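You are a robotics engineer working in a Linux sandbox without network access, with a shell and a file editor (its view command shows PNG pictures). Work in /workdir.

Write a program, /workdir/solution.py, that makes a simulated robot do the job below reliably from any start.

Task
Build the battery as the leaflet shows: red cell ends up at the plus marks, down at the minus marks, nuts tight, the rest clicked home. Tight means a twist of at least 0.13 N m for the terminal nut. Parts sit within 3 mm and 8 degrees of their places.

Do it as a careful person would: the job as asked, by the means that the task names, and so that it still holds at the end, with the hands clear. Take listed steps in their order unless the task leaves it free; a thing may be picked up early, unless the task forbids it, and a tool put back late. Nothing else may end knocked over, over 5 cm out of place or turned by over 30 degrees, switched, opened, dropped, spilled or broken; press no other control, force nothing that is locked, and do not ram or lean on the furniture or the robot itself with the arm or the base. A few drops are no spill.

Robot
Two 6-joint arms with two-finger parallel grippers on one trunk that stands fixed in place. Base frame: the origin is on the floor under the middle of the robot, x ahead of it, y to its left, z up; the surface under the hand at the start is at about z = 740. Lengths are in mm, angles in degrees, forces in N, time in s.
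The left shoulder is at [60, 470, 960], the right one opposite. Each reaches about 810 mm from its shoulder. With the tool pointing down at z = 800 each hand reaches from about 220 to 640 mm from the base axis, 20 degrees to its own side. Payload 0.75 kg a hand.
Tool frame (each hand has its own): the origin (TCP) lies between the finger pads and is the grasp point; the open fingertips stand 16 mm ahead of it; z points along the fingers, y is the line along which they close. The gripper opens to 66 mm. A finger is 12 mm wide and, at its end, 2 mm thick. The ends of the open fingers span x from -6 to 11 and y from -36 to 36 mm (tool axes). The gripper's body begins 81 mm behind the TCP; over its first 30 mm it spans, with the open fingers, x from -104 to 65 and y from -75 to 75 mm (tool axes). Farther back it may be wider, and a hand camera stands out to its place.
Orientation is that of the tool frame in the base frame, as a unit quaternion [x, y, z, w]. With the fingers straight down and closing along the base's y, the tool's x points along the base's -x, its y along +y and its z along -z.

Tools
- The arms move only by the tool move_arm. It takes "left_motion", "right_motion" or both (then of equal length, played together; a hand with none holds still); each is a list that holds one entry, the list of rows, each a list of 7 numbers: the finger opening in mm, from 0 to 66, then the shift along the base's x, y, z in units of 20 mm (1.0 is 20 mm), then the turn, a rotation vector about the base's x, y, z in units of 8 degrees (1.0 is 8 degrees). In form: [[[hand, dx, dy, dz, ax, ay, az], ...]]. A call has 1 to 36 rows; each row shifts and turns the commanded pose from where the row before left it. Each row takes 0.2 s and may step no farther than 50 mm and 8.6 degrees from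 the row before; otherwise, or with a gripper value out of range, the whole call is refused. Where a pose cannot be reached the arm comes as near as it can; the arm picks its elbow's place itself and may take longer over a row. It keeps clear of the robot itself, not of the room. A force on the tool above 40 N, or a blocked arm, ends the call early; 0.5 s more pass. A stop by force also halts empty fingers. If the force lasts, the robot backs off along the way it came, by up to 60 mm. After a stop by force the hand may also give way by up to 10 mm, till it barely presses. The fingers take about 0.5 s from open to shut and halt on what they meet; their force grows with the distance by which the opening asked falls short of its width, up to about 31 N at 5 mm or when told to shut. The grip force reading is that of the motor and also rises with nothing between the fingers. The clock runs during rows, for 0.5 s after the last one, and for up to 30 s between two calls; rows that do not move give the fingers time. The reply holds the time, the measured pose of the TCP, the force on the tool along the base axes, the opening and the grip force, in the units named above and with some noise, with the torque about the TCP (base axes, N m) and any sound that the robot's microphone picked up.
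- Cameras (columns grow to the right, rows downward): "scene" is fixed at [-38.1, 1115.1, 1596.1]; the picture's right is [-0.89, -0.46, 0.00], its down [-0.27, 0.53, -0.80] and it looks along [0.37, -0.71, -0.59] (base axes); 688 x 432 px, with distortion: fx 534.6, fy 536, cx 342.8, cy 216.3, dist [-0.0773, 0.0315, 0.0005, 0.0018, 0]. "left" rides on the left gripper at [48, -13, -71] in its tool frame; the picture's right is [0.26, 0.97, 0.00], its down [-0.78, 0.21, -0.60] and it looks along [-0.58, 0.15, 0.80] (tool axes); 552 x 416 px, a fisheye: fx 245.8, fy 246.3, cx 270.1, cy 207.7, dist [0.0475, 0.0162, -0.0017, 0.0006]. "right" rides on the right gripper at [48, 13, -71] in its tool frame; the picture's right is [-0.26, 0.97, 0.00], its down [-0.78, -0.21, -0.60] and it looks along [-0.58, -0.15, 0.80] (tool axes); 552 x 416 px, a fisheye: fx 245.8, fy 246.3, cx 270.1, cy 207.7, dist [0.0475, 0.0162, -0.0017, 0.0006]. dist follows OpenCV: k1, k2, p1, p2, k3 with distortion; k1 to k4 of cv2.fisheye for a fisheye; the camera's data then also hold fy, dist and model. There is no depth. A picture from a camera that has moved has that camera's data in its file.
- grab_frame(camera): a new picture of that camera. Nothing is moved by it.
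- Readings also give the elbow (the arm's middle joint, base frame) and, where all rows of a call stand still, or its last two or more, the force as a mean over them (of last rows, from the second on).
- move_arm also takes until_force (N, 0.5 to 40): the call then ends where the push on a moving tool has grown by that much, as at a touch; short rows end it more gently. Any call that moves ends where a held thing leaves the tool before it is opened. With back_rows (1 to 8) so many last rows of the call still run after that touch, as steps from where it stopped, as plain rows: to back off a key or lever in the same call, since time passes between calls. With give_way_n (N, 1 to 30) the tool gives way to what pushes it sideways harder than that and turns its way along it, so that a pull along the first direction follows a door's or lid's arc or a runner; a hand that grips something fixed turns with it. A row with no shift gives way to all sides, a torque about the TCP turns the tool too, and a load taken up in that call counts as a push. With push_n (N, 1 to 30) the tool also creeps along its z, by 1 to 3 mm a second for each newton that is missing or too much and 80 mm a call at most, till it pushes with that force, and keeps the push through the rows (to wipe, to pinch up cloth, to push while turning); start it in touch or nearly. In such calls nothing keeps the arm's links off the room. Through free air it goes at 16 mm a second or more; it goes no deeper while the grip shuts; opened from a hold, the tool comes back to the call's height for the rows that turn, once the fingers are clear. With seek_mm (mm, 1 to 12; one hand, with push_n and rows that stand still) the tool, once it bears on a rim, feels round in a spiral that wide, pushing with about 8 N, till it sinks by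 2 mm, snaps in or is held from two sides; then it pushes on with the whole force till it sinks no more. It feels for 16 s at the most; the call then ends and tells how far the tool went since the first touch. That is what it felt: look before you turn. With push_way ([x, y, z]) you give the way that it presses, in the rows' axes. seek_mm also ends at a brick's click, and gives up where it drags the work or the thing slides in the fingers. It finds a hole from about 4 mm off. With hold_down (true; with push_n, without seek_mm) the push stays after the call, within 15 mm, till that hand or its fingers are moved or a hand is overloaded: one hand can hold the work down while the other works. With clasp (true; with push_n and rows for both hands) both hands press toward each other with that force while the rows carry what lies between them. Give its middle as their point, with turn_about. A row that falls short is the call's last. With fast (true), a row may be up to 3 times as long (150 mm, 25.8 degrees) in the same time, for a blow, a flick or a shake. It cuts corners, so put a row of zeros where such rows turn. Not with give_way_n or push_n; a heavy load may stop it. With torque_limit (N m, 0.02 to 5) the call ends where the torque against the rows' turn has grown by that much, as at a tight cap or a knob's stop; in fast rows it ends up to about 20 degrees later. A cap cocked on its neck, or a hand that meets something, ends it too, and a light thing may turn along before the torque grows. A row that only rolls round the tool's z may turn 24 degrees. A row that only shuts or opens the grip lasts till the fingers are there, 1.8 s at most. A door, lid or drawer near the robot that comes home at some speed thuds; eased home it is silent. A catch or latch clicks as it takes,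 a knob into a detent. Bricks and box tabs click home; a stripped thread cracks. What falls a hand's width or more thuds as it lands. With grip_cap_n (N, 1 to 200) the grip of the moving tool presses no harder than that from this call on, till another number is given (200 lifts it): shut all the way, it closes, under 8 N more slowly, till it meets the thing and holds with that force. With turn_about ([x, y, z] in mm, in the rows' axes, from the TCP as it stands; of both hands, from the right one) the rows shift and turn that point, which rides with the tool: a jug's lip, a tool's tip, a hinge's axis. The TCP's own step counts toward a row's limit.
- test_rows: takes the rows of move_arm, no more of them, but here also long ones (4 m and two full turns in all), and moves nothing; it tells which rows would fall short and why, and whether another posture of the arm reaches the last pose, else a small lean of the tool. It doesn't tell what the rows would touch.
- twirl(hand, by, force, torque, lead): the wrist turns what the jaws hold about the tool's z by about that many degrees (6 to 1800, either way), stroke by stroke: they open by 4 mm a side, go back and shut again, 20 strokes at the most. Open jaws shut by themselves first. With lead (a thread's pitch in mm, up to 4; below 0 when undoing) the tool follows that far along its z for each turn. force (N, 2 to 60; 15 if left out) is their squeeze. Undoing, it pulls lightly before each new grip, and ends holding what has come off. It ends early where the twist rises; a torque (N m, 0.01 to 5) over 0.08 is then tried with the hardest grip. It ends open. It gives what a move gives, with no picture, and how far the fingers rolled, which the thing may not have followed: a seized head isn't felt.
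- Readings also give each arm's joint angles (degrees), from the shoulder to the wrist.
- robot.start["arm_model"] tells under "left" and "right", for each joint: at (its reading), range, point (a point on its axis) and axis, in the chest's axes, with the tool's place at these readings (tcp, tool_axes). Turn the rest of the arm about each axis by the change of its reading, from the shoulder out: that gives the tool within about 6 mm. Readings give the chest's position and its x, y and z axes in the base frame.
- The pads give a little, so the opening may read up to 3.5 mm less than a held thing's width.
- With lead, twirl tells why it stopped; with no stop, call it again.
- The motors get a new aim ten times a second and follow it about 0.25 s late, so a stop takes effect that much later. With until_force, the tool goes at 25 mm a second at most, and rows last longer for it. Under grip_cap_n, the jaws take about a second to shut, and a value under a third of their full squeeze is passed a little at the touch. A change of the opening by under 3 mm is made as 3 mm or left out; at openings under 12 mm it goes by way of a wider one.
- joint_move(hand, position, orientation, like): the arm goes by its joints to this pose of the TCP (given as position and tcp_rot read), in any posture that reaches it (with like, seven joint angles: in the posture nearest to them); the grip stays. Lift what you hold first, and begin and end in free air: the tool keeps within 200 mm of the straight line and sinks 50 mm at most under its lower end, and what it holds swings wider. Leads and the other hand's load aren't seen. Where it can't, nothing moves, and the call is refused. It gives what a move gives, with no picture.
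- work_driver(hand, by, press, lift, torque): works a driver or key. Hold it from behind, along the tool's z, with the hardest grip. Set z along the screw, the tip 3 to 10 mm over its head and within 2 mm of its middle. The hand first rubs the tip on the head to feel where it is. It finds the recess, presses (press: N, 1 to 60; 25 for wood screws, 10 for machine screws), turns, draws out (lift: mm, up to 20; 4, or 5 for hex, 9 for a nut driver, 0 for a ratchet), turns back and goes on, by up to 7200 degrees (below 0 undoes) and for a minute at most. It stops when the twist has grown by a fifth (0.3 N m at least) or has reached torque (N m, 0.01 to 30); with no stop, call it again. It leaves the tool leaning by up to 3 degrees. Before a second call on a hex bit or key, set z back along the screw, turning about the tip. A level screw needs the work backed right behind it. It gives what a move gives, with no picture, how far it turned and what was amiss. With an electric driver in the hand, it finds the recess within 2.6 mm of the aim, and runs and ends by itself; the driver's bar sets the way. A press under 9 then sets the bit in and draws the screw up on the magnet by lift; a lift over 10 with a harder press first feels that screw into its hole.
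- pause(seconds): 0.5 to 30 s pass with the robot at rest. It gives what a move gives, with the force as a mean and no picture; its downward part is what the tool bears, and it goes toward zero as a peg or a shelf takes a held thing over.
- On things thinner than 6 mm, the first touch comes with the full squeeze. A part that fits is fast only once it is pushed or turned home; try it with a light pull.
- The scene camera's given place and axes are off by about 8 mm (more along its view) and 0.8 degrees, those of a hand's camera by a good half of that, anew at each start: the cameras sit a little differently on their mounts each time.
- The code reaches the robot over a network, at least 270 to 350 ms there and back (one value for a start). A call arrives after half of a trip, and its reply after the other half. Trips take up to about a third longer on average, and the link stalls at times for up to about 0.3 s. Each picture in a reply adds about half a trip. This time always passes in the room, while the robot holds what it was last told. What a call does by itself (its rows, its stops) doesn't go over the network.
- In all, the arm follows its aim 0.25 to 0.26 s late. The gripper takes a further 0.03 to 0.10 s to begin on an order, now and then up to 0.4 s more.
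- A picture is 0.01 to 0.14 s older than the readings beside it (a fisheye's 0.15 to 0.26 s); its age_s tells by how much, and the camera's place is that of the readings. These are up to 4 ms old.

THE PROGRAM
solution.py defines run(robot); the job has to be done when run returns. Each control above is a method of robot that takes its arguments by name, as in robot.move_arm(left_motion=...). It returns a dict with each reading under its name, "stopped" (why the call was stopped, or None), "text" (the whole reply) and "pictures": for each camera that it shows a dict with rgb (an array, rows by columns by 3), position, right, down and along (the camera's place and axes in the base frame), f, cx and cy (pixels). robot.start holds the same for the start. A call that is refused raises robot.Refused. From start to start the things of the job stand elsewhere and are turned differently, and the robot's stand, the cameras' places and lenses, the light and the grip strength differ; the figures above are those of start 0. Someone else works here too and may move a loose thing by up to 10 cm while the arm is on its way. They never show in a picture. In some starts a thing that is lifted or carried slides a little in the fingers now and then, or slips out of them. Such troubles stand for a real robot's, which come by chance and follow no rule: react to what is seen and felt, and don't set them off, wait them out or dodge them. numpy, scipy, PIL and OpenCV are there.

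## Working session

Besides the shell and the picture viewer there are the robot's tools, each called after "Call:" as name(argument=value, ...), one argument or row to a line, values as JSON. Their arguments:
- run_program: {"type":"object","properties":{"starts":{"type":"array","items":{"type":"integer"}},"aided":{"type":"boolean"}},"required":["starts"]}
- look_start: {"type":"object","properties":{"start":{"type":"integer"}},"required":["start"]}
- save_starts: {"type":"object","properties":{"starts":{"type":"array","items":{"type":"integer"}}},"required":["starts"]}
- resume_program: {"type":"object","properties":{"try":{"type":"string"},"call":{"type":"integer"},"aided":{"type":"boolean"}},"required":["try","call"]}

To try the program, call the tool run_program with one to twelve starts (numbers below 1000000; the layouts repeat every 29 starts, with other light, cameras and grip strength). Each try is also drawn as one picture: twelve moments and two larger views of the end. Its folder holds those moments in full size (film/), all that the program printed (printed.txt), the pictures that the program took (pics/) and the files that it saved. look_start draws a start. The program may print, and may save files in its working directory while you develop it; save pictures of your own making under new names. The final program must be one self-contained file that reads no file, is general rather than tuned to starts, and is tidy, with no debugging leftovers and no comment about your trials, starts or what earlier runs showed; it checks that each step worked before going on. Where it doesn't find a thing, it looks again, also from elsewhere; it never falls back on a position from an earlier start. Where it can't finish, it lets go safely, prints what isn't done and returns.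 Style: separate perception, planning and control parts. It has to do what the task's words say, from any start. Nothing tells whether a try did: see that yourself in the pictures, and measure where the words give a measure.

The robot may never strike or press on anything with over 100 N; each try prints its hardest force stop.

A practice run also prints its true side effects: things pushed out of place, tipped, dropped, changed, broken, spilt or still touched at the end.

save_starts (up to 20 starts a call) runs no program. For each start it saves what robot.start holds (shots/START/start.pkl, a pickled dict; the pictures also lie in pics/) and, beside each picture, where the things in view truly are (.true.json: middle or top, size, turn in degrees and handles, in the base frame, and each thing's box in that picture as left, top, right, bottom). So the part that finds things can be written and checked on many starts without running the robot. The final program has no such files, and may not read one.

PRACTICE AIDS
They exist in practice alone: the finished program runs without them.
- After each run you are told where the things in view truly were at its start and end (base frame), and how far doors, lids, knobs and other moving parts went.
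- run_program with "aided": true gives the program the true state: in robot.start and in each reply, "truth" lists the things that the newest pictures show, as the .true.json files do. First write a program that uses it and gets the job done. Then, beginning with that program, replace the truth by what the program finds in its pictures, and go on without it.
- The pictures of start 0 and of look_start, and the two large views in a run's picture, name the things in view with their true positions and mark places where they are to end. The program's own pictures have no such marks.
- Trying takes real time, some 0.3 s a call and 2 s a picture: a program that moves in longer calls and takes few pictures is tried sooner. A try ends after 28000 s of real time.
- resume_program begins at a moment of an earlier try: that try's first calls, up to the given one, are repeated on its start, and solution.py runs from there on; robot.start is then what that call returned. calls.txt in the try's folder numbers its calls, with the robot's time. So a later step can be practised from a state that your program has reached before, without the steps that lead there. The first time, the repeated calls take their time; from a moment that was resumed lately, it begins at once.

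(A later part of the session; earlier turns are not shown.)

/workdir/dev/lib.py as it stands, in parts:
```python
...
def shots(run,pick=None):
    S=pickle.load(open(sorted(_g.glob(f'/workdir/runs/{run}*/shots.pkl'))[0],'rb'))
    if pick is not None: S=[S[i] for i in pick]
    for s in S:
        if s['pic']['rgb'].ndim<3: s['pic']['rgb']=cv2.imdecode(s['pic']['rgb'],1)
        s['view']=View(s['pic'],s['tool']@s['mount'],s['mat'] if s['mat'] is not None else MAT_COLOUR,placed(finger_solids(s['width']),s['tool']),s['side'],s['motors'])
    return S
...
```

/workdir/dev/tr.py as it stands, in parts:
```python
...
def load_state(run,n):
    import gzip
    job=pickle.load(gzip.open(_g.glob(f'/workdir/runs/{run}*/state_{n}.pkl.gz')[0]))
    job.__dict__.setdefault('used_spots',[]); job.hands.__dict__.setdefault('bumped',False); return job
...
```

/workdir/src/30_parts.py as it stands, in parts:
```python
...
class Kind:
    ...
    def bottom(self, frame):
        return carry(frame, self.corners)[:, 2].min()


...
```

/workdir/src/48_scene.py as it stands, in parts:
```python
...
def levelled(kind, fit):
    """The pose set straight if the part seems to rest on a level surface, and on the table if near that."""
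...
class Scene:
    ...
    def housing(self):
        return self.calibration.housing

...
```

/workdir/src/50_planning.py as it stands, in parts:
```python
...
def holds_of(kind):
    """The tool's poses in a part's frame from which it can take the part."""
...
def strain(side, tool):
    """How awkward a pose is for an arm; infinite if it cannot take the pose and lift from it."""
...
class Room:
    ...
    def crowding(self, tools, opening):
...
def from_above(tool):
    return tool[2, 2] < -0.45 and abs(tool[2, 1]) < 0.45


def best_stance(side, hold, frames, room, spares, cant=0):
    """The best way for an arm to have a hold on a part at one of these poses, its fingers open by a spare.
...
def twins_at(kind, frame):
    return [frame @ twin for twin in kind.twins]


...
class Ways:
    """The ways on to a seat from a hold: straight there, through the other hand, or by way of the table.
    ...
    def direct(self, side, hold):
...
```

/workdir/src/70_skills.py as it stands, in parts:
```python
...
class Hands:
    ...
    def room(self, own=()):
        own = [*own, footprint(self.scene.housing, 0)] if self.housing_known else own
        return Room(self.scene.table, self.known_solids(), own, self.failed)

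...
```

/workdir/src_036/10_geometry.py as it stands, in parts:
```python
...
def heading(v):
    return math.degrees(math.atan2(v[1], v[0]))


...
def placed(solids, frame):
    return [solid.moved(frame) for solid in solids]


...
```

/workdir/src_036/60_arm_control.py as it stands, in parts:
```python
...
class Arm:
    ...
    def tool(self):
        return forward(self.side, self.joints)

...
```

```bash
cd /workdir; for s in 12 13 14 15 16 17 18 19 20 21 22 23; do echo "== $s"; grep -h "^!!\|RESULT\|^calls\|^\*\*" runs/039_start$s/log.txt | cut -c1-190; done
```

```text
== 12
** #65 moved battery housing [349. 135. 895.] 27.0 1
** #68 moved battery housing [308.  29. 810.] 50.0 1
** #508 moved cell spacer [659. 460. 869.] 43.0 8
** #510 moved cell spacer [352. -56. 860.] -129.0 1
** #600 moved copper contact disc [320. -68. 859.] -78.0 1
** #626 moved copper contact disc [ 368. -204.  860.] -153.0 0
** #656 moved terminal nut [476.  25. 864.] 122.0 1
** #658 moved terminal nut [399. -22. 771.] 82.0 1
** #677 moved terminal nut [402. -21. 869.] 59.0 1
** #819 moved terminal nut [483.  10. 857.] 44.0 179
!! #950 Trouble the nut does not go into its seat | complete:217 fit:232 insert:138
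!! #1062 Trouble the nut does not go into its seat | complete:217 fit:232 insert:138
!! #1220 Trouble the nut is not on its stud | complete:217 fit:235 run:95 screw:85 regrip:76
** #1292 moved battery cover [ 739. -232.  874.] -17.0 0
!! #1305 Trouble the cover has swung in the fingers | complete:217 fit:232 insert:130 aim:77 measure:71
!! #1356 Trouble the cover does not go home | complete:225 press:267
!! #1382 Trouble the cover does not go home | complete:225 press:267
!! #1410 Trouble no fuse was found | complete:217 fit:229 bring:198 fetch:192
!! #1444 Trouble no fuse was found | complete:217 fit:229 bring:198 fetch:192
!! #1479 Trouble no fuse was found | complete:217 fit:229 bring:198 fetch:192
!! #1513 Trouble no fuse was found | complete:217 fit:229 bring:198 fetch:192
!! #1547 Trouble no fuse was found | complete:217 fit:229 bring:198 fetch:192
!! #1581 Trouble no fuse was found | complete:217 fit:229 bring:198 fetch:192
!! #1615 Trouble no fuse was found | complete:217 fit:229 bring:198 fetch:192
!! giving up a step failed again and again
RESULT 14 clicks 1 cpu 108
calls 1616 t 3133.2 real 3249
== 13
** #64 moved terminal nut [417.  52. 747.] -43.0 0
!! #65 Trouble the nut is no longer where it was | place_housing:122 move_housing:134 clear_away:145 pick:165 take:185
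** #108 moved terminal nut [394. -75. 859.] 43.0 1
** #110 moved terminal nut [ 355. -171.  767.] 43.0 1
** #125 moved battery housing [486. 149. 898.] -15.0 0
** #128 moved battery housing [319. -14. 806.] -41.0 1
** #546 moved cell spacer [604. 419. 875.] 129.0 10
** #589 moved copper contact disc [596.  52. 862.] 116.0 0
!! #608 Trouble the disc has swung in the fingers | complete:217 fit:232 insert:130 aim:77 measure:71
** #671 moved terminal nut [ 352. -171.  861.] 43.0 0
** #829 moved terminal nut [417.  52. 859.] -43.0 1
** #938 moved battery cover [ 429. -305.  868.] 174.0 0
!! #979 Trouble no fuse was found | complete:217 fit:229 bring:198 fetch:192
!! #1014 Trouble no fuse was found | complete:217 fit:229 bring:198 fetch:192
!! #1048 Trouble no fuse was found | complete:217 fit:229 bring:198 fetch:192
!! #1082 Trouble no fuse was found | complete:217 fit:229 bring:198 fetch:192
!! #1117 Trouble no fuse was found | complete:217 fit:229 bring:198 fetch:192
!! #1151 Trouble no fuse was found | complete:217 fit:229 bring:198 fetch:192
!! #1185 Trouble no fuse was found | complete:217 fit:229 bring:198 fetch:192
!! giving up a step failed again and again
RESULT 14 clicks 1 cpu 79
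calls 1186 t 2555.4 real 2788
== 14
** #65 moved battery housing [347. 147. 896.] 99.0 1
** #68 moved battery housing [287. -35. 811.] -80.0 0
** #516 moved cell spacer [571. 169. 871.] 24.0 1
** #547 moved copper contact disc [478. 144. 854.] 37.0 1
** #580 moved copper contact disc [ 594. -243.  854.] -64.0 0
** #616 moved terminal nut [367. -96. 862.] -126.0 0
** #728 moved terminal nut [475. -45. 858.] 178.0 1
** #731 moved terminal nut [ 473. -465.  769.] 38.0 0
** #747 moved terminal nut [ 470. -467.  862.] 43.0 1
** #853 moved battery cover [ 716. -207.  755.] 106.0 0
!! #867 Trouble no cover was found | complete:217 fit:229 bring:198 fetch:192
!! #917 Trouble no cover was found | complete:217 fit:229 bring:198 fetch:192
** #957 moved balance board [ 422. -221.  765.] -113.0 8
!! #963 Trouble no cover was found | complete:217 fit:229 bring:198 fetch:192
!! #1012 Trouble no cover was found | complete:217 fit:229 bring:198 fetch:192
!! #1061 Trouble no cover was found | complete:217 fit:229 bring:198 fetch:192
!! #1095 Trouble no cover was found | complete:217 fit:229 bring:198 fetch:192
!! #1129 Trouble no cover was found | complete:217 fit:229 bring:198 fetch:192
!! giving up a step failed again and again
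RESULT 13 clicks 0 cpu 70
calls 1130 t 2562.2 real 2632
== 15
** #64 moved battery housing [357.  33. 897.] 178.0 1
** #68 moved battery housing [319. -21. 807.] -41.0 1
** #486 moved cell spacer [647. 343. 862.] 124.0 1
** #526 moved copper contact disc [ 624. -389.  861.] -88.0 1
** #562 moved copper contact disc [ 374. -282.  859.] -149.0 0
** #590 moved terminal nut [ 364. -216.  866.] 80.0 0
** #709 moved terminal nut [ 342. -161.  863.] -105.0 0
** #827 moved battery cover [530.  51. 870.] -110.0 1
!! #894 Trouble no fuse was found | complete:217 fit:229 bring:198 fetch:192
!! #930 Trouble no fuse was found | complete:217 fit:229 bring:198 fetch:192
!! #965 Trouble no fuse was found | complete:217 fit:229 bring:198 fetch:192
!! #999 Trouble no fuse was found | complete:217 fit:229 bring:198 fetch:192
!! #1035 Trouble no fuse was found | complete:217 fit:229 bring:198 fetch:192
!! #1070 Trouble no fuse was found | complete:217 fit:229 bring:198 fetch:192
!! #1104 Trouble no fuse was found | complete:217 fit:229 bring:198 fetch:192
!! giving up a step failed again and again
RESULT 14 clicks 1 cpu 76
calls 1105 t 2337.8 real 2469
== 16
** #72 moved battery housing [283. -22. 810.] -77.0 1
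** #138 moved battery cell [341.  55. 895.] 86.0 1
** #468 moved cell spacer [604. 339. 868.] 22.0 9
** #508 moved copper contact disc [380.  17. 857.] 43.0 0
** #538 moved copper contact disc [ 635. -379.  864.] -6.0 0
** #601 moved terminal nut [ 351. -193.  864.] 127.0 1
** #718 moved terminal nut [386. -65. 863.] -167.0 0
** #859 moved battery cover [ 633. -223.  881.] -87.0 0
!! #921 Trouble no fuse was found | complete:217 fit:229 bring:198 fetch:192
** #939 moved blade fuse [ 465. -357.  744.] -60.0 90
!! #955 Trouble no fuse was found | complete:217 fit:229 bring:198 fetch:192
!! #990 Trouble no fuse was found | complete:217 fit:229 bring:198 fetch:192
!! #1024 Trouble no fuse was found | complete:217 fit:229 bring:198 fetch:192
!! #1058 Trouble no fuse was found | complete:217 fit:229 bring:198 fetch:192
!! #1093 Trouble no fuse was found | complete:217 fit:229 bring:198 fetch:192
!! #1127 Trouble no fuse was found | complete:217 fit:229 bring:198 fetch:192
!! giving up a step failed again and again
RESULT 14 clicks 1 cpu 78
calls 1128 t 2471.3 real 2531
== 17
** #66 moved copper contact disc [330.   2. 859.] 26.0 1
** #68 moved copper contact disc [490. 469. 767.] 87.0 2
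** #85 moved battery housing [522.  -2. 889.] -107.0 1
** #88 moved battery housing [325.  -8. 810.] -41.0 1
!! #114 Trouble the cell slipped out of the left hand | complete:217 fit:229 bring:198 fetch:188 pick:165 take:196 rise:44 move:34 check_load:30
** #551 moved cell spacer [371.  93. 746.] -1.0 0
!! #552 Trouble the spacer is no longer where it was | complete:217 fit:229 bring:198 fetch:188 pick:165 take:185
** #595 moved cell spacer [370.  93. 859.] -2.0 0
** #625 moved copper contact disc [ 362. -322.  859.] 109.0 0
!! #643 Trouble the disc has swung in the fingers | complete:217 fit:232 insert:131 is_caught:117 measure:71
** #671 moved copper contact disc [486. 469. 857.] 88.0 0
** #973 moved battery cover [ 324. -158.  868.] -166.0 1
** #1063 moved balance board [ 562. -286.  876.] -75.0 1
RESULT 17 clicks 4 cpu 81
calls 1148 t 2334.8 real 2563
== 18
** #67 moved battery housing [520.  97. 891.] -157.0 1
** #70 moved battery housing [395.  23. 907.] 49.0 4
** #71 moved battery housing [318.  -9. 809.] -41.0 1
** #480 moved cell spacer [663. 251. 869.] 98.0 7
** #483 moved cell spacer [351.  74. 855.] 139.0 10
!! #495 Trouble the spacer has swung in the fingers | complete:217 fit:232 insert:130 aim:77 measure:71
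** #528 moved copper contact disc [ 601. -334.  858.] -28.0 1
** #600 moved terminal nut [449. -90. 858.] -167.0 1
** #734 moved terminal nut [ 396. -144.  860.] 13.0 1
** #878 moved battery cover [ 686. -190.  866.] -179.0 1
** #881 moved battery cover [351.  61. 879.] -40.0 1
!! #927 Trouble no fuse was found | complete:217 fit:229 bring:198 fetch:192
!! #961 Trouble no fuse was found | complete:217 fit:229 bring:198 fetch:192
!! #996 Trouble no fuse was found | complete:217 fit:229 bring:198 fetch:192
!! #1030 Trouble no fuse was found | complete:217 fit:229 bring:198 fetch:192
!! #1064 Trouble no fuse was found | complete:217 fit:229 bring:198 fetch:192
!! #1099 Trouble no fuse was found | complete:217 fit:229 bring:198 fetch:192
!! #1133 Trouble no fuse was found | complete:217 fit:229 bring:198 fetch:192
!! giving up a step failed again and again
RESULT 14 clicks 1 cpu 76
calls 1134 t 2354.2 real 2557
== 19
** #85 moved battery housing [319.  18. 894.] -172.0 1
** #482 moved cell spacer [606.  34. 862.] 65.0 1
** #515 moved copper contact disc [244. -88. 861.] -131.0 0
** #539 moved copper contact disc [ 566. -464.  857.] -6.0 0
** #676 moved terminal nut [ 395. -251.  861.] 152.0 0
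!! #809 Trouble the fingers missed the cover | complete:217 fit:229 bring:198 fetch:188 pick:165 take:193 close_on:161
!! #821 Trouble the fingers missed the cover | complete:217 fit:229 bring:198 fetch:188 pick:165 take:193 close_on:161
!! #834 Trouble the fingers missed the cover | complete:217 fit:229 bring:198 fetch:188 pick:165 take:193 close_on:161
!! #848 Trouble the fingers missed the cover | complete:217 fit:229 bring:198 fetch:188 pick:165 take:193 close_on:161
!! #861 Trouble the fingers missed the cover | complete:217 fit:229 bring:198 fetch:188 pick:165 take:193 close_on:161
!! #875 Trouble the fingers missed the cover | complete:217 fit:229 bring:198 fetch:188 pick:165 take:193 close_on:161
** #890 moved battery cover [ 596. -119.  878.] -60.0 0
** #892 moved battery cover [293.  68. 870.] 138.0 15
RESULT 17 clicks 4 cpu 74
calls 1068 t 2214.7 real 2405
== 20
** #66 moved battery housing [363.  79. 899.] 136.0 0
** #69 moved battery housing [307.   2. 808.] 40.0 1
** #474 moved cell spacer [610. 257. 863.] 167.0 9
** #511 moved copper contact disc [ 327. -216.  860.] -68.0 0
** #533 moved copper contact disc [ 337. -385.  859.] -1.0 0
** #564 moved terminal nut [472. -39. 750.] 159.0 90
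!! #565 Trouble the nut is no longer where it was | complete:217 fit:229 bring:198 fetch:188 pick:165 take:185
** #609 moved terminal nut [472. -39. 862.] 159.0 90
!! #610 Trouble there is no room to put the nut down | complete:217 fit:229 bring:210 set_aside:181
** #612 moved terminal nut [ 316. -399.  961.] -161.0 45
** #628 moved terminal nut [ 290. -261.  971.] -49.0 45
** #632 moved terminal nut [512. -30. 973.] 111.0 42
** #634 moved terminal nut [ 552. -242.  970.] 100.0 41
** #636 moved terminal nut [ 551. -465.  971.] 80.0 42
!! #642 Trouble there is no room to put the nut down | complete:217 fit:229 bring:210 set_aside:181
** #664 moved terminal nut [517. -32. 977.] 35.0 26
!! #673 Trouble there is no room to put the nut down | complete:217 fit:229 bring:210 set_aside:181
** #691 moved terminal nut [ 285. -256.  969.] 169.0 44
** #697 moved terminal nut [ 553. -248.  966.] -46.0 50
** #699 moved terminal nut [ 552. -471.  972.] -73.0 48
!! #704 Trouble there is no room to put the nut down | complete:217 fit:229 bring:210 set_aside:181
!! #736 Trouble there is no room to put the nut down | complete:217 fit:229 bring:210 set_aside:181
!! #767 Trouble there is no room to put the nut down | complete:217 fit:229 bring:210 set_aside:181
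!! giving up a step failed again and again
RESULT 11 clicks 0 cpu 55
calls 768 t 1577.5 real 1629
== 21
** #67 moved cell spacer [339.   1. 856.] -122.0 1
** #70 moved cell spacer [ 391. -502.  767.] -101.0 1
** #101 moved battery housing [569. -22. 893.] 131.0 0
** #104 moved battery housing [406. -28. 924.] -18.0 44
** #105 moved battery housing [295. -27. 808.] -83.0 1
** #469 moved cell spacer [ 343. -528.  746.] -96.0 0
!! #470 Trouble the spacer is no longer where it was | complete:217 fit:229 bring:198 fetch:188 pick:165 take:185
** #487 moved socket cap [ 478. -531.  748.] 179.0 0
** #512 moved cell spacer [ 341. -529.  862.] -96.0 0
** #539 moved copper contact disc [ 582. -196.  856.] -72.0 0
** #579 moved copper contact disc [ 467. -459.  858.] 172.0 0
** #615 moved terminal nut [ 407. -120.  861.] 156.0 0
!! #663 Trouble there is no room to put the nut down | complete:217 fit:229 bring:210 set_aside:181
** #665 moved terminal nut [245. 272. 750.] -3.0 90
!! #665 Trouble the nut slipped out of the left hand | survey:69 survey:85 travel:54 move:34 check_load:30
** #706 moved terminal nut [245. 272. 862.] -1.0 91
** #709 moved terminal nut [479. 473. 771.] 87.0 88
** #728 moved terminal nut [481. 477. 861.] 90.0 86
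** #868 moved terminal nut [ 469. -149.  859.] -30.0 1
** #1018 moved battery cover [ 735. -430.  878.] 52.0 0
** #1020 moved battery cover [347.  72. 872.] 97.0 1
** #1072 moved blade fuse [ 275. -273.  861.] 47.0 90
** #1074 moved blade fuse [ 482. -463.  767.] -134.0 91
!! #1085 Trouble no fuse was found | complete:217 fit:229 bring:198 fetch:192
!! #1121 Trouble no fuse was found | complete:217 fit:229 bring:198 fetch:192
** #1162 moved blade fuse [ 479. -463.  861.] 0.0 90
** #1164 moved blade fuse [ 372. -181.  767.] -87.0 90
** #1182 moved blade fuse [ 371. -181.  859.] 35.0 90
** #1184 moved blade fuse [ 332. -185.  767.] -93.0 91
!! #1195 Trouble no fuse was found | complete:217 fit:229 bring:198 fetch:192
** #1237 moved blade fuse [ 334. -184.  864.] 52.0 90
!! #1245 Trouble the fuse has swung in the fingers | complete:217 fit:232 insert:130 aim:77 measure:71
!! #1251 Trouble the fuse has swung in the fingers | complete:217 fit:232 insert:130 aim:77 measure:71
** #1282 moved balance board [ 497. -358.  877.] -90.0 1
RESULT 17 clicks 4 cpu 98
calls 1333 t 2849.3 real 3026
== 22
** #66 moved battery housing [409.  49. 899.] 111.0 1
** #69 moved battery housing [319. -10. 810.] -40.0 1
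** #510 moved cell spacer [687. 288. 865.] 157.0 14
** #540 moved copper contact disc [ 485. -103.  853.] 1.0 1
** #563 moved copper contact disc [ 533. -249.  746.] 134.0 0
!! #564 Trouble the disc is no longer where it was | complete:217 fit:229 bring:198 fetch:188 pick:165 take:185
** #606 moved copper contact disc [ 529. -250.  856.] 134.0 1
** #881 moved battery cover [586. -21. 873.] -90.0 0
** #883 moved battery cover [352.  76. 874.] -40.0 7
RESULT 17 clicks 4 cpu 66
calls 1041 t 2113.4 real 2394
== 23
** #71 moved copper contact disc [339. -69. 858.] -152.0 2
** #74 moved copper contact disc [ 484. -468.  771.] 88.0 1
** #92 moved battery housing [554.  -4. 893.] -173.0 1
** #95 moved battery housing [375. -46. 963.] 18.0 49
** #96 moved battery housing [318. -29. 814.] -60.0 2
!! #263 Trouble the cell slipped out of the left hand | complete:217 fit:229 bring:198 fetch:188 pick:165 take:196 rise:44 move:34 check_load:30
!! #503 Trouble no cell was found | complete:217 fit:229 bring:198 fetch:192
!! #549 Trouble no cell was found | complete:217 fit:229 bring:198 fetch:192
!! #601 Trouble no cell was found | complete:217 fit:229 bring:198 fetch:192
!! #647 Trouble no cell was found | complete:217 fit:229 bring:198 fetch:192
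!! #697 Trouble no cell was found | complete:217 fit:229 bring:198 fetch:192
!! #747 Trouble no cell was found | complete:217 fit:229 bring:198 fetch:192
!! #793 Trouble no cell was found | complete:217 fit:229 bring:198 fetch:192
!! giving up a step failed again and again
RESULT 7 clicks 0 cpu 54
calls 794 t 1654.8 real 1497
```

```bash
cd /workdir; for s in 13 15 16 18; do echo "== $s"; grep -A8 "checkpoint.*cover" runs/039_start$s/log.txt | cut -c1-200; done; sed -n 100,289p src/50_planning.py
```

```text
== 13
== checkpoint 969 cover t=2053 real 2402
  #971 look fuse s237 sup 0.87 93 [255.6 -97.5 742.9]  
  #973 again fuse s238 sup 0.89 95 [254.1 -98.5 743.8]  
  #973 pick inf None None 
  #976 look fuse s239 sup 0.00 0 [571.3 41.0 744.5]  
  #979 look fuse s240 sup 0.00 0 [662.8 -270.9 744.5]  
Once more: no fuse was found.
!! #979 Trouble no fuse was found | complete:217 fit:229 bring:198 fetch:192
  #1008 housing right 0.84 249 [0.7 1.4 1.3 0.3 0.2 -0.3] H [313.0 -21.4 -38.8] off [0.3 -0.4 0.1 0.6 -1.2 -1.5]
== 15
== checkpoint 858 cover t=1754 real 2015
  #861 look fuse s207 sup 0.95 101 [560.1 -52.2 742.5]  
  #864 again fuse s208 sup 1.00 106 [559.8 -51.9 742.5]  
  #864 pick 15.4 right 43 [0.5 -0.0 -0.9]
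  #866 hover fuse s209 sup 0.87 87 [559.7 -52.4 743.6]  
  #871 grip 28.3 29 [-1.4 1.9 -0.1 0.1 -0.0 0.3]
  #873 held fuse s210 sup 0.87 72 [560.8 -50.5 862.6]  [-0.7 0.0 0.1 0.2 -0.1 0.4]
  #873 ways inf inf 10.0
  #873 aside 9.0 [-0.4 0.9 0.2 483.0 0.7 0.5 -0.4 -475.0 -0.5 -0.0 -0.9 758.8 0.0 0.0 0.0 1.0]
== 16
== checkpoint 891 cover t=1899 real 2103
  #893 look fuse s212 sup 0.97 104 [373.1 -142.2 742.4]  
  #895 again fuse s213 sup 0.90 95 [373.9 -142.4 742.2]  
  #895 pick 12.1 right 43 [-0.0 -0.0 -1.0]
  #897 hover fuse s214 sup 0.94 97 [372.4 -141.5 743.3]  
  #902 grip 28.1 29 [-0.3 -0.0 -0.6 0.1 -0.2 -0.1]
  #904 held fuse s215 sup 0.91 71 [373.1 -139.7 863.0]  [0.6 0.2 -1.2 0.2 -0.0 0.2]
  #904 ways inf inf 10.0
  #904 aside 7.5 [-0.5 0.9 0.0 462.1 0.9 0.5 -0.0 -354.9 -0.0 0.0 -1.0 757.6 0.0 0.0 0.0 1.0]
== 18
== checkpoint 900 cover t=1830 real 2144
  #902 look fuse s217 sup 0.93 99 [481.6 -301.8 741.7]  
  #904 again fuse s218 sup 1.00 107 [481.3 -302.2 742.4]  
  #904 pick 11.9 right 43 [-0.0 -0.0 -1.0]
  #906 hover fuse s219 sup 0.90 95 [481.3 -302.2 743.3]  
  #910 grip 28.1 29 [-1.1 0.2 -0.4 0.0 -0.1 -0.2]
  #912 held fuse s220 sup 0.88 78 [480.2 -302.1 859.7]  [0.3 -0.1 -0.2 -0.0 0.6 0.1]
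  #912 ways inf inf 10.0
  #912 aside 7.2 [-0.5 -0.9 0.0 481.7 -0.9 0.5 0.0 -393.3 -0.0 -0.0 -1.0 757.4 0.0 0.0 0.0 1.0]
    tools = list(filter(from_above, map(np.matmul, frames, tools)))
    costs = np.array([strain(side, tool) + 0.04 * angle_between(tool[:3, 2], -EZ) + hold.cost for tool in tools])
    tools, costs = list(itertools.compress(tools, costs < math.inf)), costs[costs < math.inf]
    options = []
    for rank, spare in enumerate(spares if tools else ()):
        opening = min(hold.width + spare, OPEN)
        totals = costs + room.crowding(tools, opening) + rank + 0.2 * abs(cant)
        options.append(Stance(totals.min(), side, hold, tools[totals.argmin()], opening))
    return cheapest(options)


def twins_at(kind, frame):
    return [frame @ twin for twin in kind.twins]


def outline_of(kind, frame):
    """Points all over what a part covers of the table."""
    low, high = kind.corners.min(0), kind.corners.max(0)
    spans = [np.linspace(a, b, 2 + int(b - a) // 12) for a, b in zip(low, high)]
    points = carry(frame, list(itertools.product(*spans)))
    return np.unique(np.round(points[:, :2]), axis=0)


def hands_clash(first, second):
    """Whether two hands with these holds on one part come too near each other, open or shut."""
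    for (one, other), spare in itertools.product(((first, second), (second, first)), (0, 12)):
        points = carry(inverse(other.tool) @ one.tool, hand_points(round(one.width + spare)))
        if (distance_to(finger_solids(other.width), points).min() < 1.5 or distance_to(HAND_BODY, points).min() < 15):
            return True
    return False


def best_meeting(side, kind, hold, other_hold):
    """The best pose in the air at which the other hand can take a part over, and its hold."""
    options = []
    for twin in kind.twins[::3] if kind.is_round else kind.twins:
        second = other_hold._replace(tool=twin @ other_hold.tool)
        ways = hold.tool[:3, 2], second.tool[:3, 2]
        if angle_between(*ways) < 115 or hands_clash(hold, second):
            continue
        middle = (hold.tool[:3, 3] + second.tool[:3, 3]) / 2
        for roll in range(0, 360, 30):
            rot = turn(EY * roll) @ turn_onto(ways[0] - ways[1], -SIGN[side] * EY)
            frame = pose(MEETING_POINT - rot @ middle, rot)
            cost = 0.02 * (180 - angle_between(*ways))
            for who, tool in ((side, frame @ hold.tool), (OTHER[side], frame @ second.tool)):
                cost += strain(who, tool) + 3 * max(tool[2, 2], 0) + 0.02 * kind.radius * abs(tool[2, 0])
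            options.append(Passing(cost, frame, second))
    return cheapest(options, Passing(math.inf, None, None))


class Ways:
    """The ways on to a seat from a hold: straight there, through the other hand, or by way of the table.

    The last is the dearer, the more often the part has been put down already.
    """

    def __init__(self, seat, housing, room, put_downs=0):
        self.seat, self.room, self.put_downs = seat, room, put_downs
        self.frames = twins_at(seat.kind, shifted(housing @ seat.pose, seat.release * EZ))
        self.ends = {side: sorted((self.direct(side, hold) for hold in holds_of(seat.kind)), key=lambda end: end.cost)
                     for side in SIDES}

    def direct(self, side, hold):
        lean = angle_between((self.frames[0] @ hold.tool)[:3, 2], -EZ)
        if lean > self.seat.most_lean:
            return NO_STANCE
        stance = best_stance(side, hold, self.frames, self.room, (6,))
        cost = stance.cost + 0.04 * lean
        if self.seat.kind is CELL:
            sight = angle_between(carry(hold.tool, nominal_mount(side)[:3, 3]) - CELL.middle, self.seat.pose[2, :3])
            cost += 0.7 * max(17 - sight, 0)
        return stance._replace(cost=cost)

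    def next_holds(self, side):
        """The arms and holds with which the part should be taken again after this arm has put it down."""
        ends = [end for ends in self.ends.values() for end in ends if end.cost < math.inf]
        usable = [end for end in ends if put_down_cost(self.seat.kind, end.hold, -0.6) < math.inf]
        return sorted(usable, key=lambda end: end.cost - 0.5 * (end.side == side))[:6]

    def passing(self, side, hold):
        options = []
        for end in self.ends[OTHER[side]][:3]:
            if end.cost < math.inf:
                meeting = best_meeting(side, self.seat.kind, hold, end.hold)
                options.append(meeting._replace(cost=meeting.cost + end.cost + PASS_COST))
        return cheapest(options, Passing(math.inf, None, None))

    def aside(self, hold):
        return PUT_DOWN_COST * (1 + self.put_downs) + put_down_cost(self.seat.kind, hold)

    def cost(self, side, hold):
        direct = self.direct(side, hold).cost
        if direct < PASS_COST:
            return direct
        return min(direct, self.passing(side, hold).cost, self.aside(hold))


def rests_for(kind, hold, steep=-0.69):
    """The rests, with their costs, in which a hand with this hold can have a part on the table."""
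    rests = [(rest @ twin, cost) for rest, cost in kind.rests for twin in kind.twins]
    return [(rest, cost) for rest, cost in rests if (rest @ hold.tool)[2, 2] < steep and abs((rest @ hold.tool)[2, 1]) < 0.1]


def put_down_cost(kind, hold, steep=-0.69):
    return min((cost for _, cost in rests_for(kind, hold, steep)), default=math.inf)


def plan_pick(kind, frame, room, onward):
    """The best stance for taking a part; onward(side, hold) is the cost of what follows."""
    best, onward_costs = NO_STANCE, {}
    for cants in ((0,), (-5, 5, -10, 10), (-15, 15)):
        if best.cost > PUT_DOWN_COST + 4 * abs(cants[0]) or (kind.is_long and cants[0] > -15):
            stances = [best_stance(side, hold, twins_at(kind, frame), room, (14, 9), cant)
                       for side, hold, cant in itertools.product(SIDES, holds_of(kind), cants)]
            for stance in sorted(stances, key=lambda stance: stance.cost):
                if stance.cost < best.cost:
                    key = stance.side, id(stance.hold)
                    if key not in onward_costs:
                        onward_costs[key] = onward(stance.side, stance.hold)
                    best = cheapest([best, stance._replace(cost=stance.cost + onward_costs[key])])
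    return best


def plan_touch(point, room, sides=SIDES):
    """The best stance for the shut fingertips at a point, from above."""
    frames = [flat_pose(point, yaw) for yaw in range(0, 360, 15)]
    holds = [Hold(tips_at(0 * EZ, turn(EY * lean) @ DOWN), 0, 0.05 * abs(lean)) for lean in range(-45, 46, 15)]
    return cheapest(best_stance(side, hold, frames, room, (0,)) for side in sides for hold in holds)


def plan_pull(kind, frame, room):
    """Where shut fingertips can press on a long part that is out of reach, and which way they slide it."""
    top = kind.solids[0].corners[:, 2].max()
    stance = cheapest(plan_touch(carry(frame, [x, y, top + 4]), room) for x in (-40, -14, 14, 40) for y in (-12.85, 12.85))
    if not stance.side:
        return stance
    side, outline, options = stance.side, np.insert(outline_of(kind, frame), 2, TABLE + 2, 1), []
    for angle, length in itertools.product(range(-60, 61, 20), (40, 60, 80, 100)):
        way = length * bearing(heading(SHOULDER[side] - frame[:3, 3]) + angle)
        tools = [twin @ hold.tool for twin in twins_at(kind, shifted(frame, way)) for hold in holds_of(kind)]
        far = norm((frame[:3, 3] + way - SHOULDER[side])[:2]) - 600
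        cost = min([strain(side, tool) for tool in tools if tool[2, 2] < -0.75] + [5 + 0.05 * far])
        cost += sum(0.2 * room.blocked(outline + share * way).sum() for share in (0.4, 0.8, 1.2))
        cost += room.crowding([shifted(stance.tool, way)], 0)[0] + 0.02 * length
        options.append(Pull(cost, side, shifted(stance.tool, -4 * EZ), way))
    return cheapest(options)


def raised(side, tool, outline):
    """The pose lifted until the hand and its load clear everything on the table."""
    return within_reach(side, shifted(tool, max(TABLE + SAFE_HEIGHT - carry(tool, outline)[:, 2].min(), 0) * EZ))


def plan_route(side, q, target, outline):
    """Joint angles up to the safe height, across and straight down to a pose."""
    start, path = forward(side, q), [q]
    if raised(side, start, outline)[2, 3] > start[2, 3] + 3:
        path += straight_path(side, q, raised(side, start, outline), 25)
    above = raised(side, target, outline)
    for q in joint_path(side, path[-1], joints_for(side, above)):
        path.append(joints_for(side, raised(side, forward(side, q), outline), q))
    if above[2, 3] > target[2, 3] + 0.5:
        path += straight_path(side, path[-1], target, 25)
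    return path[1:]


def plan_view(side, mount, q, target, outline, solids, before, distance):
    """A safe pose from which the hand's camera sees a point past the solids, unlike the camera's poses before."""
    options, around = [], target + grid(20, 20 * EX, 20 * EY)
    solids = [solid for solid in solids + [TRUNK] if solid.distance(target) > 12]
    for lean, roll, slant in itertools.product((0, 15, 30, 45), range(0, 360, 45), (18, 28)):
        rot = turn(EZ * heading(target - SHOULDER[side])) @ turn(-EY * lean) @ DOWN @ turn(EZ * roll)
        ray = rot @ turn(-EY * slant) @ unit([0, 0.1 * SIGN[side], 1])
        if ray[2] > -0.5:
            continue
        tool = pose(target - ray * distance - rot @ mount[:3, 3], rot)
        back = max(TABLE + SAFE_HEIGHT - carry(tool, outline)[:, 2].min(), 0) / -ray[2]
        tool = shifted(tool, -ray * back)
        cost = (0.3 * strain(side, tool) + 0.02 * back + 0.05 * max(angle_between(ray, -EZ) - 22, 0) + 0.01 * lean
                + 0.004 * np.abs(joints_for(side, tool) - q).max() + 0.02 * slant)
        if cost < math.inf:
            cost += 8 * np.mean(np.any([solid.hides(carry(tool, mount[:3, 3]), around, 0) for solid in solids], 0))
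        for eye in before:
            cost += 0.1 * max(35 - angle_between(ray, target - eye[:3, 3]), 0)
            cost += 0.03 * max(70 - norm(gap(eye, tool @ mount)[1]), 0)
        options.append(Stance(cost, side, None, tool, OPEN))
    return cheapest(options)
```

```bash
cd /workdir/dev; cat > t_fuse.py <<'E'
from tr import *
import sys
run=sys.argv[1]; n=int(sys.argv[2]); si=int(sys.argv[3])
job=load_state(run+'/',n) if False else pickle.load(__import__('gzip').open(f'/workdir/runs/{run}/state_{n}.pkl.gz'))
S=pickle.load(open(f'/workdir/runs/{run}/shots.pkl','rb')); F=S[si]['fits'][-1][2]
frame=levelled(FUSE,Fit(F,VIEW_SPREAD)); print(frame.round(1), FUSE.bottom(frame))
h=job.hands; room=h.room(placed(FUSE.solids,frame)); ways=Ways(FUSE_SEAT,job.scene.housing,h.room())
print('housing',job.scene.housing[:3,3],heading(job.scene.housing[:3,0]))
for hold in holds_of(FUSE):
    print('lean %.0f'%(heading([-hold.tool[2,2],hold.tool[0,2]])),end=' ')
    for side in SIDES:
        st=best_stance(side,hold,twins_at(FUSE,frame),room,(14,9))
        tools=[t@hold.tool for t in twins_at(FUSE,frame)]
        print(side,'pick %.1f'%st.cost,'strain',[round(strain(side,t),1) for t in tools if from_above(t)],'crowd',[room.crowding([t],43).round(1) for t in tools if from_above(t)],'direct %.1f'%ways.direct(side,hold).cost,end=' | ')
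    print()
E
python3 t_fuse.py 039_start16 891 213; python3 t_fuse.py 039_start13 969 238 | cut -c1-200
```

```text
[[  -0.     0.9   -0.4  375.6]
 [  -0.    -0.4   -0.9 -138.4]
 [  -1.    -0.     0.   742.2]
 [   0.     0.     0.     1. ]] 737.6691926736581
housing [281.78 -23.85 740.  ] -76.17457113620837
lean 135 left pick inf strain [inf] crowd [array([inf])] direct inf | right pick inf strain [inf] crowd [array([inf])] direct inf | 
lean 120 left pick inf strain [inf] crowd [array([2.])] direct inf | right pick 4.1 strain [np.float64(0.9)] crowd [array([2.])] direct inf | 
lean 105 left pick inf strain [inf] crowd [array([1.9])] direct inf | right pick 3.2 strain [np.float64(0.7)] crowd [array([1.9])] direct inf | 
lean 90 left pick inf strain [inf] crowd [array([2.])] direct inf | right pick 2.6 strain [np.float64(0.6)] crowd [array([2.])] direct inf | 
lean 75 left pick inf strain [inf] crowd [array([1.9])] direct inf | right pick 3.6 strain [np.float64(1.1)] crowd [array([1.9])] direct inf | 
lean 60 left pick inf strain [inf] crowd [array([2.])] direct inf | right pick 5.6 strain [np.float64(2.4)] crowd [array([2.])] direct inf | 
lean 45 left pick inf strain [inf] crowd [array([inf])] direct inf | right pick inf strain [np.float64(1.5)] crowd [array([inf])] direct 4.5 | 
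lean 30 left pick inf strain [inf] crowd [array([inf])] direct inf | right pick inf strain [np.float64(1.7)] crowd [array([inf])] direct 2.8 | 
lean 15 left pick inf strain [] crowd [] direct inf | right pick inf strain [] crowd [] direct 1.4 | 
lean 0 left pick inf strain [] crowd [] direct 4.0 | right pick inf strain [] crowd [] direct 2.1 | 
lean -15 left pick inf strain [] crowd [] direct inf | right pick inf strain [] crowd [] direct 1.7 | 
lean -30 left pick inf strain [inf] crowd [array([inf])] direct inf | right pick inf strain [inf] crowd [array([inf])] direct 2.8 | 
lean -45 left pick inf strain [inf] crowd [array([inf])] direct inf | right pick inf strain [np.float64(2.1)] crowd [array([inf])] direct 4.2 | 
lean -60 left pick inf strain [inf] crowd [array([2.])] direct inf | right pick 5.6 strain [np.float64(2.4)] crowd [array([2.])] direct inf | 
lean -75 left pick inf strain [inf] crowd [array([1.9])] direct inf | right pick 3.1 strain [np.float64(0.6)] crowd [array([1.9])] direct inf | 
lean -90 left pick inf strain [inf] crowd [array([2.])] direct inf | right pick 2.1 strain [np.float64(0.1)] crowd [array([2.])] direct inf | 
lean -105 left pick inf strain [inf] crowd [array([1.9])] direct inf | right pick 2.6 strain [np.float64(0.1)] crowd [array([1.9])] direct inf | 
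lean -120 left pick inf strain [inf] crowd [array([2.])] direct inf | right pick 3.8 strain [np.float64(0.6)] crowd [array([2.])] direct inf | 
lean -135 left pick inf strain [inf] crowd [array([inf])] direct inf | right pick inf strain [inf] crowd [array([inf])] direct inf | 
lean 50 left pick inf strain [inf] crowd [array([inf])] direct inf | right pick inf strain [np.float64(2.0)] crowd [array([inf])] direct 5.1 | 
lean 40 left pick inf strain [inf] crowd [array([inf])] direct inf | right pick inf strain [np.float64(1.6)] crowd [array([inf])] direct 3.8 | 
lean -40 left pick inf strain [inf] crowd [array([inf])] direct inf | right pick inf strain [np.float64(2.2)] crowd [array([inf])] direct 3.6 | 
lean -50 left pick inf strain [inf] crowd [array([inf])] direct inf | right pick inf strain [np.float64(2.6)] crowd [array([inf])] direct 4.7 | 
[[ -0.    0.2   1.  249.8]
 [  0.    1.   -0.2 -97.7]
 [ -1.   -0.   -0.  743.8]
 [  0.    0.    0.    1. ]] 739.2751370413188
housing [312.48 -21.34 740.  ] -38.6892950092833
lean 135 left pick inf strain [inf] crowd [array([28.4])] direct inf | right pick inf strain [inf] crowd [array([28.4])] direct inf | 
lean 120 left pick inf strain [inf] crowd [array([9.7])] direct inf | right pick inf strain [inf] crowd [array([9.7])] direct inf | 
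lean 105 left pick inf strain [inf] crowd [array([inf])] direct inf | right pick inf strain [inf] crowd [array([inf])] direct inf | 
lean 90 left pick inf strain [inf] crowd [array([inf])] direct inf | right pick inf strain [np.float64(0.3)] crowd [array([inf])] direct inf | 
lean 75 left pick inf strain [inf] crowd [array([inf])] direct inf | right pick inf strain [np.float64(0.2)] crowd [array([inf])] direct inf | 
lean 60 left pick inf strain [inf] crowd [array([inf])] direct inf | right pick inf strain [np.float64(0.2)] crowd [array([inf])] direct inf | 
lean 45 left pick inf strain [inf] crowd [array([inf])] direct inf | right pick inf strain [np.float64(0.1)] crowd [array([inf])] direct 4.1 | 
lean 30 left pick inf strain [inf] crowd [array([inf])] direct inf | right pick inf strain [np.float64(0.1)] crowd [array([inf])] direct 2.8 | 
lean 15 left pick inf strain [] crowd [] direct inf | right pick inf strain [] crowd [] direct 1.6 | 
lean 0 left pick inf strain [] crowd [] direct 4.5 | right pick inf strain [] crowd [] direct 2.0 | 
lean -15 left pick inf strain [] crowd [] direct inf | right pick inf strain [] crowd [] direct 1.5 | 
lean -30 left pick inf strain [inf] crowd [array([inf])] direct inf | right pick inf strain [np.float64(0.6)] crowd [array([inf])] direct 2.7 | 
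lean -45 left pick inf strain [inf] crowd [array([inf])] direct inf | right pick inf strain [np.float64(0.6)] crowd [array([inf])] direct 3.8 | 
lean -60 left pick inf strain [inf] crowd [array([inf])] direct inf | right pick inf strain [np.float64(0.5)] crowd [array([inf])] direct inf | 
lean -75 left pick inf strain [inf] crowd [array([inf])] direct inf | right pick inf strain [np.float64(0.5)] crowd [array([inf])] direct inf | 
lean -90 left pick inf strain [inf] crowd [array([inf])] direct inf | right pick inf strain [inf] crowd [array([inf])] direct inf | 
lean -105 left pick inf strain [inf] crowd [array([inf])] direct inf | right pick inf strain [inf] crowd [array([inf])] direct inf | 
lean -120 left pick inf strain [inf] crowd [array([20.9])] direct inf | right pick inf strain [inf] crowd [array([20.9])] direct inf | 
lean -135 left pick inf strain [inf] crowd [array([inf])] direct inf | right pick inf strain [inf] crowd [array([inf])] direct inf | 
lean 50 left pick inf strain [inf] crowd [array([inf])] direct inf | right pick inf strain [np.float64(0.2)] crowd [array([inf])] direct 4.5 | 
lean 40 left pick inf strain [inf] crowd [array([inf])] direct inf | right pick inf strain [np.float64(0.1)] crowd [array([inf])] direct 3.7 | 
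lean -40 left pick inf strain [inf] crowd [array([inf])] direct inf | right pick inf strain [np.float64(0.6)] crowd [array([inf])] direct 3.4 | 
lean -50 left pick inf strain [inf] crowd [array([inf])] direct inf | right pick inf strain [np.float64(0.6)] crowd [array([inf])] direct 4.2 | 
```

```bash
cd /workdir; grep -A75 "checkpoint 8.. nut" runs/039_start14/log.txt | cut -c1-220 | head -60
```

```text
== checkpoint 848 nut t=1848 real 2114
  #850 look cover s213 sup 0.97 111 [695.3 -155.7 756.4] err [6.3 8.3 1.4] tilt 0/0 yaw 1.3 
  #852 again cover s214 sup 1.00 112 [694.3 -156.0 756.1] err [5.3 8.0 1.1] tilt 0/0 yaw 1.4 
  #852 pick inf None None 
  #852 pull 7.4 right [-0.8 -0.5 0.4 688.4 -0.4 0.9 0.2 -200.4 -0.5 0.0 -0.9 786.8 0.0 0.0 0.0 1.0] [-89.6 -44.4 0.0]
** #853 moved battery cover [ 716. -207.  755.] 106.0 0
  #859 pressed False [2.1 1.6 2.3] [8.1 3.5 6.4]
  #860 pulled [-92.6 -44.0 -3.4] [7.5 3.0 -3.4]
  #863 look cover s215 sup 0.02 2 [620.7 -189.6 755.0] err [-95.3 17.4 -0.0] tilt 0/0 yaw 85.0 
  #867 look cover s216 sup 0.32 36 [753.3 66.3 754.7] err [37.3 273.3 -0.3] tilt 0/0 yaw -21.6 
Once more: no cover was found.
!! #867 Trouble no cover was found | complete:217 fit:229 bring:198 fetch:192
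  #896 housing right 0.91 374 [0.9 0.8 0.6 0.3 -0.5 -0.0] H [293.0 -28.4 -82.1] off [0.4 0.2 -0.6 0.3 -1.6 -2.3]
  #898 housing right 0.92 345 [-0.4 -1.2 1.3 0.0 -0.6 -0.6] H [292.2 -28.6 -82.3] off [0.4 0.2 -0.5 0.4 -1.6 -2.3]
  #900 look cover s231 sup 1.00 113 [722.7 -198.3 757.9] err [6.7 8.7 2.9] tilt 0/0 yaw 1.0 
  #902 again cover s232 sup 1.00 111 [722.0 -199.6 755.7] err [6.0 7.4 0.7] tilt 0/0 yaw 0.9 
  #902 pick inf None None 
  #902 pull 8.1 right [-0.7 0.0 0.7 705.0 0.0 1.0 0.0 -216.7 -0.7 0.0 -0.7 784.6 0.0 0.0 0.0 1.0] [-99.9 -3.9 0.0]
  #909 pressed False [3.2 1.2 5.0] [-2.8 -1.8 7.3]
  #910 pulled [-100.2 -4.6 -5.2] [6.8 3.4 -4.8]
  #913 look cover s233 sup 0.03 3 [639.5 -189.3 755.5] err [-77.5 17.7 0.5] tilt 0/0 yaw 86.6 
  #917 look cover s234 sup 0.33 37 [752.7 64.8 755.1] err [35.7 271.8 0.1] tilt 0/0 yaw -21.9 
Once more: no cover was found.
!! #917 Trouble no cover was found | complete:217 fit:229 bring:198 fetch:192
  #944 housing right 0.92 377 [1.1 0.2 0.6 0.2 -0.4 -0.1] H [292.2 -28.9 -82.4] off [0.4 0.1 -0.5 0.4 -1.6 -2.3]
  #946 housing right 0.91 302 [-0.2 -0.5 0.1 0.0 -0.5 -0.6] H [292.0 -28.9 -82.5] off [0.4 0.1 -0.4 0.4 -1.6 -2.2]
  #948 look cover s249 sup 1.00 113 [723.1 -197.9 757.5] err [6.1 9.1 2.5] tilt 0/0 yaw 1.1 
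  #950 again cover s250 sup 1.00 111 [722.6 -199.1 755.5] err [5.6 7.9 0.5] tilt 0/0 yaw 1.0 
  #950 pick inf None None 
  #950 pull 8.1 right [0.7 -0.0 0.7 700.5 -0.0 -1.0 -0.0 -216.3 0.7 0.0 -0.7 779.2 0.0 0.0 0.0 1.0] [-99.9 -3.9 0.0]
  #956 pressed False [4.4 2.3 5.7] [5.3 1.3 5.8]
** #957 moved balance board [ 422. -221.  765.] -113.0 8
  #957 pulled [-95.1 -7.3 0.8] [8.9 3.9 -3.2]
  #960 look cover s251 sup 0.02 2 [638.9 -188.1 754.6] err [-79.1 17.9 -0.4] tilt 0/0 yaw 85.3 
  #963 look cover s252 sup 0.35 40 [728.4 66.6 755.7] err [10.4 272.6 0.7] tilt 0/0 yaw -21.7 
Once more: no cover was found.
!! #963 Trouble no cover was found | complete:217 fit:229 bring:198 fetch:192
  #990 housing right 0.91 370 [0.7 0.1 0.7 0.3 -0.4 0.1] H [291.9 -29.1 -82.5] off [0.4 0.1 -0.4 0.4 -1.7 -2.3]
  #992 housing right 0.86 272 [-0.2 -0.3 0.1 0.1 -0.5 -0.5] H [291.8 -29.1 -82.6] off [0.4 0.1 -0.4 0.4 -1.7 -2.2]
  #994 look cover s267 sup 1.00 113 [722.9 -197.9 756.8] err [4.9 8.1 1.8] tilt 0/0 yaw 1.0 
  #996 again cover s268 sup 1.00 111 [723.1 -199.4 755.4] err [5.1 6.6 0.4] tilt 0/0 yaw 1.0 
  #996 pick inf None None 
  #996 pull 8.2 right [-0.7 0.0 0.7 698.0 0.0 1.0 0.0 -189.7 -0.7 0.0 -0.7 784.4 0.0 0.0 0.0 1.0] [-99.9 -3.8 0.0]
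  #1003 pressed False [4.4 2.5 5.2] [1.2 1.8 6.4]
  #1004 pulled [-98.8 -3.6 -6.9] [7.5 4.3 -4.9]
  #1008 look cover s269 sup 0.05 5 [640.3 -195.8 755.0] err [-78.7 10.2 -0.0] tilt 0/0 yaw -86.5 
  #1012 look cover s270 sup 0.35 39 [753.9 63.8 754.4] err [34.9 269.8 -0.6] tilt 1/0 yaw -21.5 
Once more: no cover was found.
!! #1012 Trouble no cover was found | complete:217 fit:229 bring:198 fetch:192
  #1039 housing right 0.90 366 [0.3 0.6 0.6 0.4 -0.3 -0.1] H [291.8 -29.1 -82.6] off [0.4 0.1 -0.4 0.4 -1.7 -2.2]
  #1041 housing right 0.89 280 [-0.6 -0.4 0.2 0.0 -0.4 -0.4] H [291.7 -29.2 -82.6] off [0.4 0.0 -0.3 0.5 -1.7 -2.2]
  #1044 look cover s285 sup 1.00 113 [723.6 -197.7 756.8] err [4.6 8.3 1.8] tilt 0/0 yaw 1.2 
  #1046 again cover s286 sup 1.00 111 [724.0 -198.9 756.0] err [5.0 7.1 1.0] tilt 0/0 yaw 0.9 
  #1046 pick inf None None 
  #1046 pull 7.9 right [0.7 -0.0 0.7 693.7 -0.0 -1.0 -0.0 -189.3 0.7 0.0 -0.7 779.7 0.0 0.0 0.0 1.0] [-92.6 -37.8 0.0]
  #1053 pressed False [5.0 0.4 5.0] [-6.9 -4.4 10.0]
  #1054 pulled [-89.0 -41.0 -7.5] [7.5 3.3 -4.4]
  #1058 look cover s287 sup 0.10 11 [653.8 -244.7 757.1] err [-28.2 -27.7 -9.9] tilt 1/90 yaw 86.2 
  #1061 look cover s288 sup 0.33 37 [751.7 63.2 754.9] err [69.7 280.2 -12.1] tilt 0/90 yaw -20.7 
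Once more: no cover was found.
```

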